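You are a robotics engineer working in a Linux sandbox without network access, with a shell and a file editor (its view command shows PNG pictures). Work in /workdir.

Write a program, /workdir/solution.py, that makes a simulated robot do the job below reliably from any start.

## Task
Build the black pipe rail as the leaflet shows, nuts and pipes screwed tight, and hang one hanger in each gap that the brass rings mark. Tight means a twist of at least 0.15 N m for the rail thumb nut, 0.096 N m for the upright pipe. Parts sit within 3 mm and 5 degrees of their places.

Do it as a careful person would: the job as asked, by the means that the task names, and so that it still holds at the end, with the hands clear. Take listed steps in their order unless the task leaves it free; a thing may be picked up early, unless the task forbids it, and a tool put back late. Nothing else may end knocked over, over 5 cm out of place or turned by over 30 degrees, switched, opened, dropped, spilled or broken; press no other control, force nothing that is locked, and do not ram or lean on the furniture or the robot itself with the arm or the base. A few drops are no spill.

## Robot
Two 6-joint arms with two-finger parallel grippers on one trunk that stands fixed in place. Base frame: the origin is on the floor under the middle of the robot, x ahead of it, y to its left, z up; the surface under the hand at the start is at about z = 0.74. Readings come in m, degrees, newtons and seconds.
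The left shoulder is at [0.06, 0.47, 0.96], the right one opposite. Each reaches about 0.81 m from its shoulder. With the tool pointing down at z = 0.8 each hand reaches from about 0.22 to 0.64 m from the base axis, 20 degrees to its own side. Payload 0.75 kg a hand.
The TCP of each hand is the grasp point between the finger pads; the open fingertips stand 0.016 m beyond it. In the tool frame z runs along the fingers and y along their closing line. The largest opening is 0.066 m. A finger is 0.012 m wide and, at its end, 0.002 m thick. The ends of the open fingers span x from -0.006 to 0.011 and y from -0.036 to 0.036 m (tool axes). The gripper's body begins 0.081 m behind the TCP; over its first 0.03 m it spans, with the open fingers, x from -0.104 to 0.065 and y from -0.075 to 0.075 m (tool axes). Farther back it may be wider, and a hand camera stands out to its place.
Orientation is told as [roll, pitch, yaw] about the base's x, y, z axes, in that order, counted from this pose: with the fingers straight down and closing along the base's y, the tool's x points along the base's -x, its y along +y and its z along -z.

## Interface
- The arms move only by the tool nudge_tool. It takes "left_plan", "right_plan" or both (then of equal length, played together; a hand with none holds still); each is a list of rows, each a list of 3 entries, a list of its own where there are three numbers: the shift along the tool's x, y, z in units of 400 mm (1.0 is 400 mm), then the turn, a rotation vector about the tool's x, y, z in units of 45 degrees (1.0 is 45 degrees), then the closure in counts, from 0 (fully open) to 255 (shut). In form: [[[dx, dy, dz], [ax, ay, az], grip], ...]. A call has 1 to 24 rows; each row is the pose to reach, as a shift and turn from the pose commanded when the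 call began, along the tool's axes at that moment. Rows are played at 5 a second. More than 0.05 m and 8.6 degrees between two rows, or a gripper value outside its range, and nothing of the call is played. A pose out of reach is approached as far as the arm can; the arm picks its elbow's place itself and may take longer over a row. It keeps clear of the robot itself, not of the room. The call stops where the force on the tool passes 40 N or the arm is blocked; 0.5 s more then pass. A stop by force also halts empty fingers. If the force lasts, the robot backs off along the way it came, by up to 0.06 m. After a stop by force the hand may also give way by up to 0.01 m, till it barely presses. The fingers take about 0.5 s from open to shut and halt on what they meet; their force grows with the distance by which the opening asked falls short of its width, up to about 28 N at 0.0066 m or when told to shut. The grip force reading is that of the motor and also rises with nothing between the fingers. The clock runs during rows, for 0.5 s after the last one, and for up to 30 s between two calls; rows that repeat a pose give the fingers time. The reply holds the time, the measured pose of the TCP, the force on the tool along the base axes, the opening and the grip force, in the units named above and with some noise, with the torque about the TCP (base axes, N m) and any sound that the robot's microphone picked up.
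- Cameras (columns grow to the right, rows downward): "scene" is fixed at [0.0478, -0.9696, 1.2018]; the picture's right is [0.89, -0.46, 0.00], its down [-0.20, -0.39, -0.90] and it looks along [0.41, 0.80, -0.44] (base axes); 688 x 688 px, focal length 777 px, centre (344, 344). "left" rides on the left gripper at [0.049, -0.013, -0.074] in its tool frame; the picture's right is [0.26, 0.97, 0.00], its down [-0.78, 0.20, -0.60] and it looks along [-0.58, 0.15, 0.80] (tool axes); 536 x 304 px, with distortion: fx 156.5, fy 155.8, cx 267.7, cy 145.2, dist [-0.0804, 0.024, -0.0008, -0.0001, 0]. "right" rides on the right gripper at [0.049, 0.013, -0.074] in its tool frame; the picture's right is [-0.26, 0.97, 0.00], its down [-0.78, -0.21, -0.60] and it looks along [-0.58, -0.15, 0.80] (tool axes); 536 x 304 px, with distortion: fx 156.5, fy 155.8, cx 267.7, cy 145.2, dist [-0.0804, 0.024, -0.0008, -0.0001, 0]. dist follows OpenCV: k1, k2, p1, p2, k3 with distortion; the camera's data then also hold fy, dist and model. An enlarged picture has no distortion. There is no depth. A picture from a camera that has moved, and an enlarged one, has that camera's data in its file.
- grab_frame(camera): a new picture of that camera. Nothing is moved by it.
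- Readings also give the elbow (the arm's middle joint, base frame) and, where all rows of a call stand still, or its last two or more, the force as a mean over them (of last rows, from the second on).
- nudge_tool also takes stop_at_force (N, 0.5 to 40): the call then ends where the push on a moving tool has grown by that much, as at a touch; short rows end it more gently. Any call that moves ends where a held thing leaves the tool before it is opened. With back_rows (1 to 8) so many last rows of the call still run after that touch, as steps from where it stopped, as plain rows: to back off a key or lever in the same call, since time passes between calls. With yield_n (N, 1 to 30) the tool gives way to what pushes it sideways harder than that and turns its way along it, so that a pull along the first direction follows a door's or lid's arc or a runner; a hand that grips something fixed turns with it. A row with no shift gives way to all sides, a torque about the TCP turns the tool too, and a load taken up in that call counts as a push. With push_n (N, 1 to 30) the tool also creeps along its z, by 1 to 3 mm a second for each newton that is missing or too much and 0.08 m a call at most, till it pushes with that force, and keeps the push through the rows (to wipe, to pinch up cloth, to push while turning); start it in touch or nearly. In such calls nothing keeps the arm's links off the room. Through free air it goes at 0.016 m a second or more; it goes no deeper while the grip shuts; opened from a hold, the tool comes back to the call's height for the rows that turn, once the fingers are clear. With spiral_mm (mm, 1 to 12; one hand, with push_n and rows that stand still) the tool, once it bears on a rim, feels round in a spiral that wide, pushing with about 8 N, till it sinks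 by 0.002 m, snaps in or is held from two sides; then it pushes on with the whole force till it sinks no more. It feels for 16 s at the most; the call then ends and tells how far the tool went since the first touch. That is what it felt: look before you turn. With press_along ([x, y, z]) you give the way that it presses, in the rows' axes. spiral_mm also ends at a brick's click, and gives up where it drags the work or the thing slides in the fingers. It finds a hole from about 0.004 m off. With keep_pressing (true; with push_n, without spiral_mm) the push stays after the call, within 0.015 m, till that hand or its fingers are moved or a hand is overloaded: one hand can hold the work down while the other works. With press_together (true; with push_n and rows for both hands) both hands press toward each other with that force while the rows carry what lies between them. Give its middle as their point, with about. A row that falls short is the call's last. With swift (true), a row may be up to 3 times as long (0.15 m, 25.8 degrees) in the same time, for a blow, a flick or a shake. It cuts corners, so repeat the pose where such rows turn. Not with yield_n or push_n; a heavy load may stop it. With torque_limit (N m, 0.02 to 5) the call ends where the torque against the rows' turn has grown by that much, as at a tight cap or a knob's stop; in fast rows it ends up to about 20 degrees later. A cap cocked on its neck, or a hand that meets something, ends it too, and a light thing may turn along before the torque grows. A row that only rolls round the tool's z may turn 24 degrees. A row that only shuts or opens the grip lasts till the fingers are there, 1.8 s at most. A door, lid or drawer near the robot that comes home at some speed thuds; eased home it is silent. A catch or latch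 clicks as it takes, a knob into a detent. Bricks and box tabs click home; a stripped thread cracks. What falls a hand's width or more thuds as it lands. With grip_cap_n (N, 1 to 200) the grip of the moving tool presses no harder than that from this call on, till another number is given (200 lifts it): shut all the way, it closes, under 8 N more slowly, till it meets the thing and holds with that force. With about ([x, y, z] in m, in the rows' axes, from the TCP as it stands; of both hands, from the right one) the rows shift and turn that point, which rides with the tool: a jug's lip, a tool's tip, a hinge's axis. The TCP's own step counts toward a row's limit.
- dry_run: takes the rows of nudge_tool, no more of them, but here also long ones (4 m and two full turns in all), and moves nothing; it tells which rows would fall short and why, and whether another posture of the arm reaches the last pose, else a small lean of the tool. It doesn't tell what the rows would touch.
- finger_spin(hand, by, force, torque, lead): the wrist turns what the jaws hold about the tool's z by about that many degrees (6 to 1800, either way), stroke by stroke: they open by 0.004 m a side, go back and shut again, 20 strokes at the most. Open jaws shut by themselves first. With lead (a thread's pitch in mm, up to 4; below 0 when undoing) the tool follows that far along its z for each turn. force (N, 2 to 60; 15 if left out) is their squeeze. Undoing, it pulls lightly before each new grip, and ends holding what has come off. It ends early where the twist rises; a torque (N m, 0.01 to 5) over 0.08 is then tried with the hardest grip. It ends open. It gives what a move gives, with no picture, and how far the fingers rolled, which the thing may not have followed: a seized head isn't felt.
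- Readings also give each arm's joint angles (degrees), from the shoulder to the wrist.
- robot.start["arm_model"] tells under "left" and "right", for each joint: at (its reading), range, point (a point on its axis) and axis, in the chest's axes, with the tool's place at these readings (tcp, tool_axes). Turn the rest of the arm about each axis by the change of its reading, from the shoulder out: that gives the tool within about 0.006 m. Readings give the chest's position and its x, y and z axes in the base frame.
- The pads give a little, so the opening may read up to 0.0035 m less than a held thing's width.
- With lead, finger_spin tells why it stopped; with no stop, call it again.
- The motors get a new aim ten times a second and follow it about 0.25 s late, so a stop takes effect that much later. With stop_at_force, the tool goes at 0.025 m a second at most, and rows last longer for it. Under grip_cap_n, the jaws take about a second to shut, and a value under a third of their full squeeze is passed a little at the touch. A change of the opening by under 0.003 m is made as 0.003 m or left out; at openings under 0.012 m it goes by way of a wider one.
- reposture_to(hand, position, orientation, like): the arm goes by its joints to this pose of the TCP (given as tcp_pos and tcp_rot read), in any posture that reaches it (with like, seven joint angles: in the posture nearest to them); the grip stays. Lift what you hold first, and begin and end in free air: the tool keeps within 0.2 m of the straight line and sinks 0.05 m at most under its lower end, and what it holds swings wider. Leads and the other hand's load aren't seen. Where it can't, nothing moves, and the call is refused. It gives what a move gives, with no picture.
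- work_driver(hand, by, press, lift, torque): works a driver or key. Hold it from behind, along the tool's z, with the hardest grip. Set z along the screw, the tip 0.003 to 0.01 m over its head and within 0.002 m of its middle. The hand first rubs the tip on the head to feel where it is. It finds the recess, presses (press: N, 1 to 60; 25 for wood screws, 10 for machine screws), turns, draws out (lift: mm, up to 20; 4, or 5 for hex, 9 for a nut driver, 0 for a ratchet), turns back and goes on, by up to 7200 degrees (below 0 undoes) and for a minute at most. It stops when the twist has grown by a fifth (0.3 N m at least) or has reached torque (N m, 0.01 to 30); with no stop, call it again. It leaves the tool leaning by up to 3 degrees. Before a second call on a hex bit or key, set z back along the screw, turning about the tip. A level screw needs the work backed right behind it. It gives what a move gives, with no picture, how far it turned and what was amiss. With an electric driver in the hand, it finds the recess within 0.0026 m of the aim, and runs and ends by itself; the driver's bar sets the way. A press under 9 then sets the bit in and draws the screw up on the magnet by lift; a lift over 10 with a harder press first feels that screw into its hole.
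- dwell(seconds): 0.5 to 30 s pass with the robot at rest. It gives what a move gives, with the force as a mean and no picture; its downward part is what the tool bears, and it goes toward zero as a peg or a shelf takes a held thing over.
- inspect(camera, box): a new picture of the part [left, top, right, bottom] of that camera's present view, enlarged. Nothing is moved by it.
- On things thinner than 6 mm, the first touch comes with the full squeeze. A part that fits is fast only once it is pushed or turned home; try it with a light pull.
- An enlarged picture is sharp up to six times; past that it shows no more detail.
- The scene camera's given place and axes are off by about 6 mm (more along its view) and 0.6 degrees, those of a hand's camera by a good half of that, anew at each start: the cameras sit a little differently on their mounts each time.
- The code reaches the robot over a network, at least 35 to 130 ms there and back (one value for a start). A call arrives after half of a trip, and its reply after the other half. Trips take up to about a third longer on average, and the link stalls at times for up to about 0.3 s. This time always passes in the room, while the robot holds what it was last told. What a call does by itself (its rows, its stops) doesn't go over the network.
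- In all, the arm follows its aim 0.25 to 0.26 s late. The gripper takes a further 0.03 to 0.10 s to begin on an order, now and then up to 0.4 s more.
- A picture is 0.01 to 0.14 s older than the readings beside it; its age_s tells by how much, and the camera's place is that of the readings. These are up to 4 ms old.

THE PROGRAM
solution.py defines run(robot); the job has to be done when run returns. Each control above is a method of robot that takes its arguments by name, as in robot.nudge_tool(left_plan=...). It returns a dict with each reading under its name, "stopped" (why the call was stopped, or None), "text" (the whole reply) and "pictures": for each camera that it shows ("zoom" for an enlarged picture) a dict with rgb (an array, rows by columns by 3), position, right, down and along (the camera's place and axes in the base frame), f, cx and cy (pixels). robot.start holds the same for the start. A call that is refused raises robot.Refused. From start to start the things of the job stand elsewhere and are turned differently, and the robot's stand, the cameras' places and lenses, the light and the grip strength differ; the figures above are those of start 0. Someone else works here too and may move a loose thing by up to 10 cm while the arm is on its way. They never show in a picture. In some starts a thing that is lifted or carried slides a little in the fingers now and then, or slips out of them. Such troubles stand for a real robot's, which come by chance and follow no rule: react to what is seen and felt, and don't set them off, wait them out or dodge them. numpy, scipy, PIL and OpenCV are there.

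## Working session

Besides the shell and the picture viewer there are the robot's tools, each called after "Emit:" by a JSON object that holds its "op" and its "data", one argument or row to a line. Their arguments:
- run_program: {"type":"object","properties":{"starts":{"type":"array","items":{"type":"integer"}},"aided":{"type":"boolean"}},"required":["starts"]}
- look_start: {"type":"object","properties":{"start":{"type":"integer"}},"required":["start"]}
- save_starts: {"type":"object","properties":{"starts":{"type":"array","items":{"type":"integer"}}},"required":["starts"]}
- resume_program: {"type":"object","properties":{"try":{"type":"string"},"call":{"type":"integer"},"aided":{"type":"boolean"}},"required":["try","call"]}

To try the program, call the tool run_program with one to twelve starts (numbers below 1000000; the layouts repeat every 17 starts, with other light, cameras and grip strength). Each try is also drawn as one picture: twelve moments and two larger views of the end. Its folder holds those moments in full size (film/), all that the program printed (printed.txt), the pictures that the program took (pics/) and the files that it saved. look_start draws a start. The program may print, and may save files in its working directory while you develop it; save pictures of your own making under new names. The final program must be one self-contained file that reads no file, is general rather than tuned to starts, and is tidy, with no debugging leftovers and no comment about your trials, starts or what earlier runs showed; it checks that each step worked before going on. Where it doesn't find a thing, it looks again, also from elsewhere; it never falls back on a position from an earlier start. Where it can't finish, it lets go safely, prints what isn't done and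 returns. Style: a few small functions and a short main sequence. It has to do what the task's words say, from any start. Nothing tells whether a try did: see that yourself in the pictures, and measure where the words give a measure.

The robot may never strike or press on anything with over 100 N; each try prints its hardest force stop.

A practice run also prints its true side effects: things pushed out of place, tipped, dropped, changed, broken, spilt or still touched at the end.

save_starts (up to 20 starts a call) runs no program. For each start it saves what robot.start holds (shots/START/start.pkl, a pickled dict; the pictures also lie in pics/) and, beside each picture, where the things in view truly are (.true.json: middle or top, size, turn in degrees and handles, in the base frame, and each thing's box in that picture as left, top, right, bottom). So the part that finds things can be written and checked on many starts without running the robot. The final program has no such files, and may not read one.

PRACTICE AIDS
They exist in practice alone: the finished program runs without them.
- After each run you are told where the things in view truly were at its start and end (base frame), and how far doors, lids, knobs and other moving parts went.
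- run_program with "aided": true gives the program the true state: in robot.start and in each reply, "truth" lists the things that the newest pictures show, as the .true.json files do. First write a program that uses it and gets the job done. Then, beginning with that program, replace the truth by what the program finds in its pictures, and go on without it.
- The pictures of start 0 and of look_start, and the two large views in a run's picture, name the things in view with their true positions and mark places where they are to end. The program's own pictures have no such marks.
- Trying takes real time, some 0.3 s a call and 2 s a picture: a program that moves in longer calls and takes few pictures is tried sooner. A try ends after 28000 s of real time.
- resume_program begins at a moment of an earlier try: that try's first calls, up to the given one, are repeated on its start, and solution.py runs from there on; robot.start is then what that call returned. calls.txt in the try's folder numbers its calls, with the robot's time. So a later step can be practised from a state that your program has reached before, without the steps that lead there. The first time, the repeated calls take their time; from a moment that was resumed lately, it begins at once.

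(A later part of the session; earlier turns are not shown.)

View /workdir/tmp/a.png

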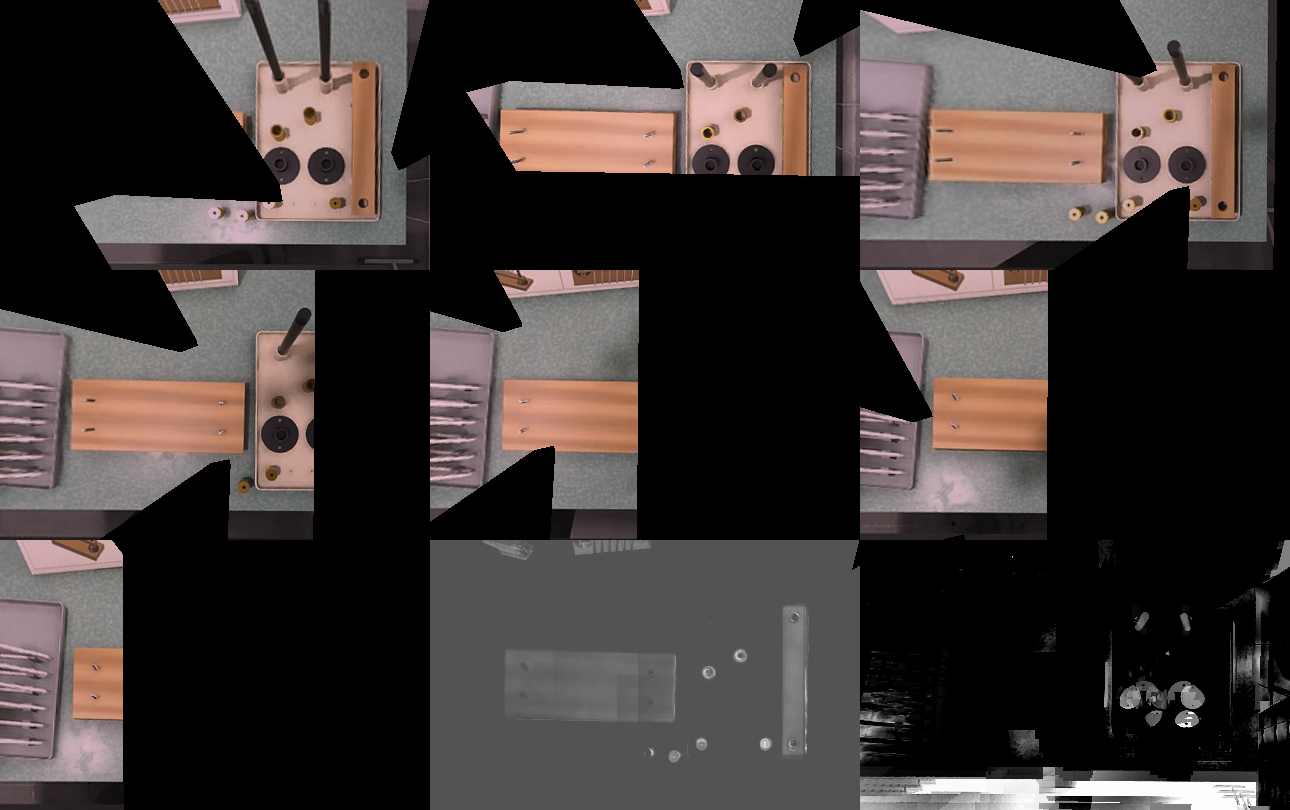

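```bash
cd /workdir; ls dev runs; wc -l dev/*.py
```

```text
dev:
__pycache__
arm.py
cal0.py
cal1.py
cal2.py
cal3.py
cal4.py
d1.py
d2.py
data.py
dbg.py
drag.py
exp.py
find.py
geo.py
j1.py
j2.py
j3.py
kin.py
lay.py
parts.py
r1.py
rec.py
see.py
t1.py
t10.py
t11.py
t12.py
t13.py
t14.py
t15.py
t16.py
t17.py
t18.py
t19.py
t2.py
t3.py
t4.py
t5.py
t6.py
t7.py
t8.py
t9.py
v1.py
v2.py
v3.py
v4.py
v5.py
v6.py
v7.py
v8.py
v9.py
views.py
vis0.py

runs:
002_start0
003_start0
004_start0
004_start13
004_start4
005_start4
006_start13
007_start13
008_start4
009_start4
010_start0
011_start13
012_start0
012_start13
012_start4
013_start0
013_start13
013_start4
014_start13
015_start0
016_start100
016_start101
016_start102
016_start103
016_start104
016_start105
016_start106
016_start107
016_start108
017_start109
017_start110
017_start111
017_start112
017_start113
017_start114
017_start115
017_start116
018_start118
018_start124
018_start125
018_start126
019_start119
019_start123
019_start126
  218 dev/arm.py
   21 dev/cal0.py
   43 dev/cal1.py
   11 dev/cal2.py
   23 dev/cal3.py
   31 dev/cal4.py
   16 dev/d1.py
   33 dev/d2.py
   17 dev/data.py
   39 dev/dbg.py
   74 dev/drag.py
   50 dev/exp.py
   13 dev/find.py
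  240 dev/geo.py
   12 dev/j1.py
    7 dev/j2.py
   12 dev/j3.py
   32 dev/kin.py
   29 dev/lay.py
   42 dev/parts.py
    5 dev/r1.py
   16 dev/rec.py
  212 dev/see.py
   16 dev/t1.py
   22 dev/t10.py
   30 dev/t11.py
   10 dev/t12.py
   13 dev/t13.py
    7 dev/t14.py
   16 dev/t15.py
   26 dev/t16.py
    6 dev/t17.py
   10 dev/t18.py
    6 dev/t19.py
   13 dev/t2.py
   13 dev/t3.py
   21 dev/t4.py
   15 dev/t5.py
   23 dev/t6.py
   12 dev/t7.py
   13 dev/t8.py
    9 dev/t9.py
   12 dev/v1.py
   13 dev/v2.py
   12 dev/v3.py
   21 dev/v4.py
    7 dev/v5.py
   14 dev/v6.py
   32 dev/v7.py
   18 dev/v8.py
    5 dev/v9.py
   12 dev/views.py
   57 dev/vis0.py
 1680 total
```

```bash
cd /workdir/dev; cat geo.py parts.py
```

```text
import cv2
import numpy as np
from numpy.linalg import inv, norm
from scipy.spatial import ConvexHull
from scipy.spatial.transform import Rotation

MM = 0.001
DEG = np.pi / 180


# ---------------------------------------------------------------- poses

def pose(x=0.0, y=0.0, z=0.0, roll=0.0, pitch=0.0, yaw=0.0):
    """A 4 x 4 pose from metres and degrees about the fixed x, y and z axes."""
    T = np.eye(4)
    T[:3, :3] = Rotation.from_euler("xyz", [roll, pitch, yaw], degrees=True).as_matrix()
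    T[:3, 3] = x, y, z
    return T


def from_vector(v):
    """A pose from a shift and a rotation vector."""
    T = np.eye(4)
    T[:3, :3] = cv2.Rodrigues(np.array(v[3:], float))[0]
    T[:3, 3] = v[:3]
    return T


def to_vector(T):
    return np.r_[T[:3, 3], Rotation.from_matrix(T[:3, :3]).as_rotvec()]


def apply(T, points):
    return np.asarray(points) @ T[:3, :3].T + T[:3, 3]


def unit(v):
    return v / (norm(v, axis=-1, keepdims=True) + 1e-12)


def yaw_of(T):
    return np.arctan2(T[1, 0], T[0, 0]) / DEG


DOWN = pose(pitch=180)


# ---------------------------------------------------------------- shapes

class Shape:
    """Edges, rods whose outline depends on the eye, and convex solids that hide things.

    An edge is a point, its tangent and, for one that shows only against the background, the normal of its side face."""

    def __init__(self, edges=(), rods=(), solids=()):
        self.edges = np.reshape(edges, (-1, 3, 3))
        self.rods = list(rods)
        self.solids = list(solids)

    def __add__(self, other):
        return Shape(np.r_[self.edges, other.edges], self.rods + other.rods, self.solids + other.solids)

    def at(self, T):
        edges = self.edges @ T[:3, :3].T + np.outer([1, 0, 0], T[:3, 3])
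        return Shape(edges, [(apply(T, axis), r) for axis, r in self.rods], [planes @ inv(T) for planes in self.solids])

    def outline(self, eye):
        """All edge points and tangents for an eye, hidden ones included."""
        edges = [self.edges[((eye - self.edges[:, 0]) * self.edges[:, 2]).sum(1) <= 0, :2]]
        for axis, r in self.rods:
            along = unit(axis[-1] - axis[0])
            out = eye - axis[0] - (eye - axis[0]) @ along * along
            c = min(r / norm(out), 1.0)
            for side in (1, -1):
                rim = r * (c * unit(out) + side * np.sqrt(1 - c * c) * np.cross(along, unit(out)))
                edges.append(np.stack([axis + rim, np.broadcast_to(along, axis.shape)], 1))
        edges = np.concatenate(edges)
        return edges[:, 0], edges[:, 1]

    def hides(self, points, eye):
        """Which of the points lie behind one of the solids."""
        hidden = np.zeros(len(points), bool)
        rays = unit(eye - points)
        for planes in self.solids:
            depth = points @ planes[:, :3].T + planes[:, 3] + 0.1 * MM
            slope = rays @ planes[:, :3].T + 1e-12
            enter = np.where(slope < 0, -depth / slope, 0).max(1)
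            leave = np.where(slope > 0, -depth / slope, np.inf).min(1)
            hidden |= np.minimum(leave, norm(eye - points, axis=1)) > np.maximum(enter, 0)
        return hidden


def solid(corners):
    return Shape(solids=[np.unique(ConvexHull(np.array(corners) * MM).equations.round(9), axis=0)])


def line(*corners, step=3, brink=False):
    """Straight edges through the corners; like all shapes, given in mm."""
    edges = []
    for a, b in zip(np.array(corners[:-1], float), np.array(corners[1:], float)):
        n = max(round(norm(b - a) / step), 1)
        edges += [(MM * (a + (b - a) * (k + 0.5) / n), unit(b - a), np.cross(b - a, [0, 0, brink])) for k in range(n)]
    return Shape(edges)


def circle(r, z, x=0, y=0, n=48):
    a = np.arange(n) * 2 * np.pi / n
    c, s = np.cos(a), np.sin(a)
    return Shape(np.stack([MM * np.c_[x + r * c, y + r * s, z + 0 * c], np.c_[-s, c, 0 * c], np.zeros((n, 3))], 1))


def rod(r, z0, z1, x=0, y=0, n=10):
    """An upright cylinder without its rims."""
    axis = MM * np.c_[np.full(n, x), np.full(n, y), z0 + (z1 - z0) * (np.arange(n) + 0.5) / n]
    return Shape(rods=[(axis, r * MM)]) + solid([p for z in (z0, z1) for p in circle(r, z, x, y, 24).edges[:, 0] / MM])


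def plank(length, width, thickness, step):
    """A board with its top at z = 0 and the edges of that top."""
    top = [(length / 2 * i, width / 2 * j, 0) for i, j in ((1, 1), (-1, 1), (-1, -1), (1, -1), (1, 1))]
    return line(*top, step=step, brink=True) + solid(top + [(x, y, -thickness) for x, y, _ in top])


def join(shapes):
    return sum(shapes, Shape())


# ---------------------------------------------------------------- pictures

class Picture:
    """An undistorted picture, the camera's pose, and what stands in its way (in the camera's frame)."""

    def __init__(self, shot, camera, screen=Shape()):
        self.rgb, self.camera, self.screen = shot["rgb"], camera, screen
        self.f, self.centre = shot["f"], np.array([shot["cx"], shot["cy"]]) - 0.5
        r, g, b = cv2.split(cv2.GaussianBlur(self.rgb.astype(np.float32), (0, 0), 0.8))
        grey = 0.3 * r + 0.59 * g + 0.11 * b
        colour = cv2.merge([grey, 1.5 * (r - g), 0.75 * ((r + g) / 2 - b)])
        scale = 8 * (cv2.dilate(grey, np.ones((9, 9))) + 30)[..., None]
        gx, gy = cv2.Sobel(colour, -1, 1, 0) / scale, cv2.Sobel(colour, -1, 0, 1) / scale
        self.tensor = cv2.merge([(gx * gx).sum(2), (gx * gy).sum(2), (gy * gy).sum(2)])

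    def pixels(self, points):
        local = (points - self.camera[:3, 3]) @ self.camera[:3, :3]
        return self.centre + self.f * local[..., :2] / np.maximum(local[..., 2:], 1e-4)

    def normals(self, points, tangents):
        t = unit(self.pixels(points + 0.1 * MM * tangents) - self.pixels(points))
        return np.stack([t[..., 1], -t[..., 0]], -1)

    def shows(self, points):
        uv = self.pixels(points)
        seen = ((uv > 2) & (uv < np.array(self.rgb.shape[1::-1]) - 3)).all(1)
        seen[seen] = ~self.screen.hides(apply(inv(self.camera), points[seen]), np.zeros(3))
        return seen

    def edges(self, shape, T):
        """The shape's edge points and tangents, in its own frame, that show with the shape at T."""
        eye = apply(inv(T), self.camera[:3, 3])
        points, tangents = shape.outline(eye)
        seen = self.shows(apply(T, points))
        seen[seen] = ~shape.hides(points[seen], eye)
        return points[seen], tangents[seen]

    def contrast(self, uv, n):
        """How strong an edge with the normal n is at the pixels uv."""
        xx, xy, yy = np.moveaxis(cv2.remap(self.tensor, uv.astype(np.float32), None, cv2.INTER_LINEAR), -1, 0)
        across = xx * n[..., 0] ** 2 + 2 * xy * n[..., 0] * n[..., 1] + yy * n[..., 1] ** 2
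        return np.sqrt(np.maximum(across - 3 * (xx + yy - across), 0))

    def nearest_edges(self, uv, n, reach):
        """The offset along n of the best edge near each pixel, and its weight."""
        d = np.arange(-reach - 1, reach + 1.1, 0.5)
        s = self.contrast(uv[:, None] + d[:, None] * n[:, None], n[:, None])
        before, here, after = s[:, :-2], s[:, 1:-1], s[:, 2:]
        weight = ((here > before) & (here >= after)) * edge_worth(here)
        best = np.arange(len(uv)), (weight * np.exp(-(d[1:-1] / reach) ** 2)).argmax(1)
        bend = np.minimum(before[best] - 2 * here[best] + after[best], -1e-9)
        return d[1:-1][best[1]] + np.clip(0.25 * (before[best] - after[best]) / bend, -0.5, 0.5), weight[best]


def edge_worth(contrast):
    return contrast ** 2 / (contrast ** 2 + 0.03 ** 2)


def match(picture, shape, T, reach):
    """Pairs the shape's edge points with edges of the picture: points, pixels, normals and weights."""
    points, tangents = picture.edges(shape, T)
    if not len(points):
        return points, np.zeros((0, 2)), np.zeros((0, 2)), np.zeros(0)
    uv, n = picture.pixels(apply(T, points)), picture.normals(apply(T, points), tangents @ T[:3, :3].T)
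    offset, weight = picture.nearest_edges(uv, n, reach)
    return points, uv + offset[:, None] * n, n, weight


def adjust(misses, weights, x, spread, reach):
    """Robust least squares of the pixel misses(x), with x held near zero by its spread. Gives x and its covariance."""
    for _ in range(3):
        r = misses(x)
        J = np.array([(misses(x + 1e-3 * step) - r) / 1e-3 for step in np.diag(spread)]).T
        w = 0.5 * weights / (1 + (3 * r / reach) ** 2) ** 2
        information = J.T @ (J * w[:, None]) + np.eye(len(x))
        x = x - spread * np.linalg.solve(information, J.T @ (w * r) + x / spread)
    return x, inv(information) * np.outer(spread, spread)


def refine(pictures, shape, guess, spread, reaches=(6, 4, 3, 2, 2)):
    """The pose near the guess at which the shape's edges lie on those of the pictures, and the share that do."""
    x, spread = np.zeros(6), np.array(spread) * np.repeat([MM, DEG], 3)
    for reach in reaches:
        pairs = [match(picture, shape, guess @ from_vector(x), reach) for picture in pictures]
        weights = np.concatenate([pair[3] for pair in pairs])

        def misses(x):
            T = guess @ from_vector(x)
            return np.concatenate([((picture.pixels(apply(T, points)) - uv) * n).sum(1)
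                                   for picture, (points, uv, n, _) in zip(pictures, pairs)])
        x, _ = adjust(misses, weights, x, spread, reach)
    return guess @ from_vector(x), (weights * (abs(misses(x)) < 1.2)).sum() / max(len(weights), 20)


def scores(picture, shape, T, shifts):
    """How well the shape fits the picture at T plus each of the shifts."""
    points, tangents = picture.edges(shape, T)
    if len(points) < 10:
        return np.zeros(len(shifts))
    points, tangents = apply(T, points), tangents @ T[:3, :3].T
    n = picture.normals(points, tangents)
    return np.concatenate([edge_worth(picture.contrast(picture.pixels(points + some[:, None]), n)).sum(1)
                           for some in np.array_split(shifts, len(shifts) // 4000 + 1)])


def search(pictures, shape, guess, span, turns=(0,), step=None):
    """The best pose on a grid of shifts within span (mm along the guess's axes) and of turns about its z."""
    step = step or max(1.5 * norm(p.camera[:3, 3] - guess[:3, 3]) / p.f / MM for p in pictures)
    grid = np.meshgrid(*[np.arange(-(s // step), s // step + 1) * step * MM for s in span])
    shifts = np.stack(grid, -1).reshape(-1, 3) @ guess[:3, :3].T
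    table = np.array([sum(scores(p, shape, guess @ pose(yaw=turn), shifts) for p in pictures) for turn in turns])
    turn, shift = np.unravel_index(table.argmax(), table.shape)
    return pose(*shifts[shift]) @ guess @ pose(yaw=turns[turn])
from geo import *

# ---------------------------------------------------------------- the parts, each with its origin under its middle

TABLE = 0.74
BOARD = 0.021
POST = 0.125
STUD = 0.028


def finger(side, gap):
    """One finger in the tool frame: the edges near its tip and its bulk."""
    def out(points):
        return [(x, side * (y + gap / 2 / MM), z) for x, y, z in points]
    blade = [(9.2, -0.3, 17), (-2.3, -0.3, 17), (9.2, 3, 17), (-2.3, 3, 17), (20, 4, -36), (20, 26, -36),
             (-29, 6, -58), (-29, 34, -58)]
    root = [(x, y, z) for x, z in ((20, -36), (29, -48), (29, -58), (24, -80), (-29, -80), (-29, -58)) for y in (6, 35)]
    edges = line(*out([(8.2, 0, 16), (-1.6, 0, 16), (-14.3, 3.4, -20)]), step=2) + line(*out([(8.2, 2.3, 16), (15.6, 17.5, -20)]))
    return edges, solid(out(blade)) + solid(out(root))


def stud(x, y):
    return rod(3, 0, 20, x, y, n=8) + circle(2, 22.2, x, y, n=12)


PLANK = plank(339.4, 139.4, 20, step=6)
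BASE = PLANK + join(stud(x, y) for x in (-125, 125) for y in (-28, 28))
FLANGE = (circle(37.9, 0) + circle(37.9, 5) + rod(37.9, 0, 5, n=2) + rod(13.9, 5, 17, n=4) + circle(13.9, 17, n=32)
          + circle(10.1, 17, n=32) + circle(3.6, 5, 0, 28, n=20) + circle(3.6, 5, 0, -28, n=20))
NUT = circle(11.8, 21) + circle(3.45, 21, n=24) + rod(12, 10, 21, n=5) + circle(12, 10, n=32) + rod(7.9, 0, 10, n=4)
COLLAR = circle(13, 20) + circle(9.4, 20) + rod(13, 0, 20) + circle(13, 0, n=32)
PIPE = rod(8.4, 28, 148, n=30) + circle(6.8, 150, n=32)
BRACE = (plank(295.6, 43.8, 10, step=5) + circle(9.7, 0, 125) + circle(9.7, 0, -125)).at(pose(z=10 * MM))


def band(r, z0, z1, x=0):
    return rod(r, z0, z1, x, n=(z1 - z0 + 1) // 2) + circle(r, z0, x, n=24) + circle(r, z1, x, n=24)


RINGS = join(band(10.3, z - 1, z + 1) for z in range(-64, 65, 32))
TUBE = rod(8.4, -98, 98, n=50) + RINGS + join(band(13, z, z + 6) for z in (-104, 98)) + rod(11.4, -117, -104) + rod(11.4, 104, 117)
RAIL = TUBE.at(pose(z=28 * MM, pitch=90)) + band(13.8, 0, 14, 125) + band(13.8, 0, 14, -125)
```

```bash
cd /workdir/dev; cat arm.py
```

```text
from parts import *

# ---------------------------------------------------------------- an arm

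OPEN = 0.066
JOINTS = [0, 1, 3, 4, 5, 6]
PLAY = np.array([0.2, 0.72, 0.3, 0.13, 0.17, 0.28])    # degrees that a joint's aim leads it by, for its friction
SAG = np.array([0, 0.19, 0.16, 0, 0, 0])               # degrees a joint gives for each N m of the arm's weight
ERROR_SPREAD = np.r_[[3, 1, 1, 4, 3, 4], [4 * MM] * 3, [0.35 * DEG] * 3]


class Trouble(Exception):
    """A step did not work."""


def camera_pose(shot):
    T = pose(*shot["position"])
    T[:3, :3] = Rotation.from_matrix(np.array([shot["right"], shot["down"], shot["along"]]).T).as_matrix()
    return T


class Arm:
    """An arm with its camera. Poses are true ones: the joints' and the camera mount's errors are taken out."""

    def __init__(self, robot, side):
        self.robot, self.side = robot, side
        model, chest = robot.start["arm_model"][side], np.array(robot.start["chest position"])
        self.axes = unit(np.array(model["axis"])[JOINTS])
        self.pivots = np.array(model["point"])[JOINTS] + chest
        self.limits = np.array(model["range"])[JOINTS]
        self.rest = np.array(model["at"])[JOINTS]
        self.rest_tool = pose(*(model["tcp"] + chest))
        self.rest_tool[:3, :3] = Rotation.from_matrix(np.array(model["tool_axes"]).T).as_matrix()
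        self.lens = robot.start["pictures"][side]
        self.mount = inv(self.rest_tool) @ camera_pose(self.lens)
        self.mount[:3, 3] = 0.0486, np.copysign(0.0129, self.mount[1, 3]), -0.074
        self.lens_offset = self.lens["position"] - (self.rest_tool @ self.mount)[:3, 3]
        self.errors = np.zeros(12)
        self.angles, self.slack, self.closure, self.still = self.rest.copy(), np.zeros(6), 0, True
        self.note(robot.start)

    # kinematics

    def chain(self, angles):
        """The tool's pose, and the joints' axes and pivots."""
        T, axes, pivots = np.eye(4), [], []
        for axis, pivot, turn in zip(self.axes, self.pivots, (angles - self.rest) * DEG):
            axes.append(T[:3, :3] @ axis)
            pivots.append(apply(T, pivot))
            joint = from_vector(np.r_[0, 0, 0, axis * turn])
            joint[:3, 3] = pivot - joint[:3, :3] @ pivot
            T = T @ joint
        return T @ self.rest_tool, np.array(axes), np.array(pivots)

    def solve(self, goal, angles):
        """The joint angles near the given ones that bring the tool to the goal, or None."""
        for _ in range(40):
            T, axes, pivots = self.chain(angles)
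            miss = np.r_[goal[:3, 3] - T[:3, 3], to_vector(goal @ inv(T))[3:]]
            if abs(miss).max() < 1e-6:
                return angles
            step = np.linalg.lstsq(np.c_[np.cross(axes, T[:3, 3] - pivots), axes].T, miss, rcond=None)[0] / DEG
            angles = (angles + step * min(1, 25 / abs(step).max()) + 180) % 360 - 180
            angles[2] = max(angles[2], 5)
        return None

    def angles_for(self, goal, near=None):
        """The readings at which the tool truly is at the goal, or None."""
        if near is None:
            near = np.array([self.heading(goal[:3, 3]) * self.axes[0, 2], 30, 80, 0, 60, 0])
            near[5] = yaw_of(inv(self.chain(near)[0]) @ goal) * np.sign(self.axes[5] @ self.rest_tool[:3, 2])
        angles = self.solve(goal, near + self.errors[:6])
        if angles is not None and (abs(angles - self.errors[:6] - self.limits.mean(1)) < np.ptp(self.limits, axis=1) / 2 - 2).all():
            return angles - self.errors[:6]
        return None

    def sag(self, angles):
        T, axes, pivots = self.chain(angles)
        weights = [((pivots[1] + pivots[2]) / 2, 7.8), ((pivots[2] + pivots[4]) / 2, 8.8), (apply(T, [0, 0, -0.12]), 7.8)]
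        moments = [sum(np.cross(p - pivots[j], [0, 0, -w]) @ axes[j] for p, w in weights[j - 1:]) for j in (1, 2)]
        return SAG * np.r_[0, moments, 0, 0, 0]

    @property
    def tool(self):
        return self.chain(self.angles + self.errors[:6])[0]

    def camera(self, angles, errors):
        return self.chain(angles + errors[:6])[0] @ from_vector(errors[6:]) @ self.mount

    # readings

    def note(self, reply):
        self.reply, self.gap = reply, reply[self.side + "_finger_gap"]
        read = pose(*reply[self.side + "_tcp_pos"], *reply[self.side + "_tcp_rot"]) @ DOWN
        self.note_pose(read, np.array(reply[self.side + "_joint angles"])[JOINTS])

    def note_pose(self, read, rough):
        fine = self.solve(read, rough)
        angles = rough if fine is None or abs(fine - rough).max() > 1 else fine
        self.slack = np.clip(self.slack - (angles - self.angles), -PLAY, PLAY)
        self.angles = angles

    def look(self, points=None, margin=10 * MM):
        """A picture of these points and a margin round them, or of the whole view."""
        if not self.still:
            self.note(self.robot.dwell(seconds=0.5))
            self.still = True
        box = [0, 0, *self.lens["rgb"].shape[1::-1]]
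        if points is not None:
            local = apply(inv(self.camera(self.angles, self.errors)), np.reshape(points, (-1, 3)))
            local[:, 2] = np.maximum(local[:, 2], 0.4 * norm(local, axis=1))
            uv = cv2.projectPoints(local, np.zeros(3), np.zeros(3), np.diag([1.0, 1, 1]), np.array(self.lens["dist"]))[0]
            uv = uv[:, 0] * self.lens["f"] + [self.lens["cx"], self.lens["cy"]]
            half = np.maximum(np.ptp(uv, axis=0) / 2 + margin * self.lens["f"] / local[:, 2].min(), 26)
            half = np.minimum(half, np.array(box[2:]) / 2)
            middle = np.clip((uv.min(0) + uv.max(0)) / 2, half, box[2:] - half)
            box = [int(v) for v in np.r_[middle - half, middle + half]]
        shot = self.robot.inspect(camera=self.side, box=box)["pictures"]["zoom"]
        self.note_pose(pose(*-self.lens_offset) @ camera_pose(shot) @ inv(self.mount), self.angles)
        screen = join(finger(side, self.gap)[1] for side in (1, -1)).at(inv(from_vector(self.errors[6:]) @ self.mount))
        picture = Picture(shot, self.camera(self.angles, self.errors), screen)
        picture.angles = self.angles
        return picture

    # motion

    def play(self, aims, **options):
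        """Sends rows: the joints' aims, without the sag."""
        start = self.angles + self.slack
        origin = inv(self.chain(start - self.sag(start))[0])
        steps = [to_vector(origin @ self.chain(aim - self.sag(aim))[0]) for aim in aims]
        rows = [[list(step[:3] / 0.4), list(step[3:] / DEG / 45), self.closure] for step in steps]
        reply = self.robot.nudge_tool(**{self.side + "_plan": rows}, **options)
        self.slack, self.still = aims[-1] - self.angles, False
        self.note(reply)
        return reply["stopped"]

    def follow(self, path, **options):
        """Moves through the joint angles of the path; each joint's aim leads it by its play."""
        for first in range(0, len(path), 24):
            aims, here, slack = [], self.angles, self.slack
            for angles in path[first:first + 24]:
                slack = np.clip(slack + 2 * PLAY * (angles - here) / 0.15, -PLAY, PLAY)
                aims.append(angles + slack)
                here = angles
            stopped = self.play(aims, **options)
            if stopped:
                return stopped
        return None

    def path_to(self, goal, step=30 * MM):
        """Joint angles along the straight line to the goal."""
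        start, end, path = self.tool[:3, 3], self.angles_for(goal), []
        if end is None:
            raise Trouble(f"the {self.side} hand does not reach {goal[:3, 3].round(3)}")
        turns = [self.chain(self.angles + (end - self.angles) * k / 8)[0] for k in range(9)]
        turn = 8 * max(norm(to_vector(inv(a) @ b)[3:]) for a, b in zip(turns, turns[1:])) / DEG
        n = int(max(norm(goal[:3, 3] - start) / step, turn / min(6.5, step / MM / 2))) + 1
        for share in np.arange(1, n + 1) / n:
            rough = self.angles + (end - self.angles) * share
            T = self.chain(rough + self.errors[:6])[0]
            T[:3, 3] = start + (goal[:3, 3] - start) * share
            angles = self.angles_for(T, rough)
            path.append(rough if angles is None else angles)
        return path

    def move(self, goal, step=30 * MM, **options):
        return self.follow(self.path_to(goal, step), **options)

    def drawn_in(self, T):
        """The pose, moved toward the shoulder as far as is needed to reach it."""
        wrist = apply(T, [0, 0, -0.2]) - self.pivots[1]
        over = max(norm(wrist[:2]) - np.sqrt(0.595 ** 2 - wrist[2] ** 2), 0)
        return pose(*-over * unit(wrist[:2])) @ T

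    def travel(self, goal, height):
        """Goes up to that height, across, and down to the goal."""
        for T in (self.tool, goal):
            if T[2, 3] < height - 5 * MM:
                self.move(self.drawn_in(pose(z=height - T[2, 3]) @ T))
        self.move(goal)

    def heading(self, point):
        return np.arctan2(*(point[:2] - self.pivots[0, :2])[::-1]) / DEG

    def miss(self, goal):
        """How far the tool is off the goal: across and up in mm, and turned in degrees."""
        shift = (goal[:3, 3] - self.tool[:3, 3]) / MM
        return np.array([norm(shift[:2]), abs(shift[2]), norm(to_vector(inv(self.tool) @ goal)[3:]) / DEG])

    def arrive(self, goal, within=(0.7, 1.0, 0.8), back=(0, 0, 1)):
        """Comes to the goal from behind, briskly and with every joint moving, again and again until it is that near."""
        end = self.angles_for(goal)
        away = self.angles_for(pose(*18 * MM * np.array(back)) @ goal, end) - end
        away += np.copysign(0.9, away)
        self.move(self.chain(end + away + self.errors[:6])[0])
        aim = end - np.copysign(PLAY, away)
        for k in range(12):
            self.play([aim + away] * 3 + [aim + away / 2, aim])
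            if (self.miss(goal) < within).all():
                return
            aim = self.angles + self.slack + (end - self.angles) * max(1 / (k + 1), 0.4)

    def step(self, shift, rows=1, **options):
        """Goes on by a short way, with no allowance for play."""
        change = self.angles_for(pose(*shift) @ self.tool, self.angles) - self.angles
        return self.play([self.angles + self.slack + change * (k + 1) / rows for k in range(rows)], **options)

    def roll(self, turn, pace=22, **options):
        """Turns the last joint alone."""
        n = int(abs(turn) / pace) + 1
        return self.play([self.angles + self.slack + np.r_[0, 0, 0, 0, 0, turn * (k + 1) / n] for k in range(n)], **options)

    def grip(self, gap, **options):
        """Opens or shuts the fingers to this gap."""
        self.closure = int(np.clip(255 * (1 - gap / 0.0648), 0, 255))
        self.play([self.angles + self.slack] * 2, **options)
        return self.gap
```

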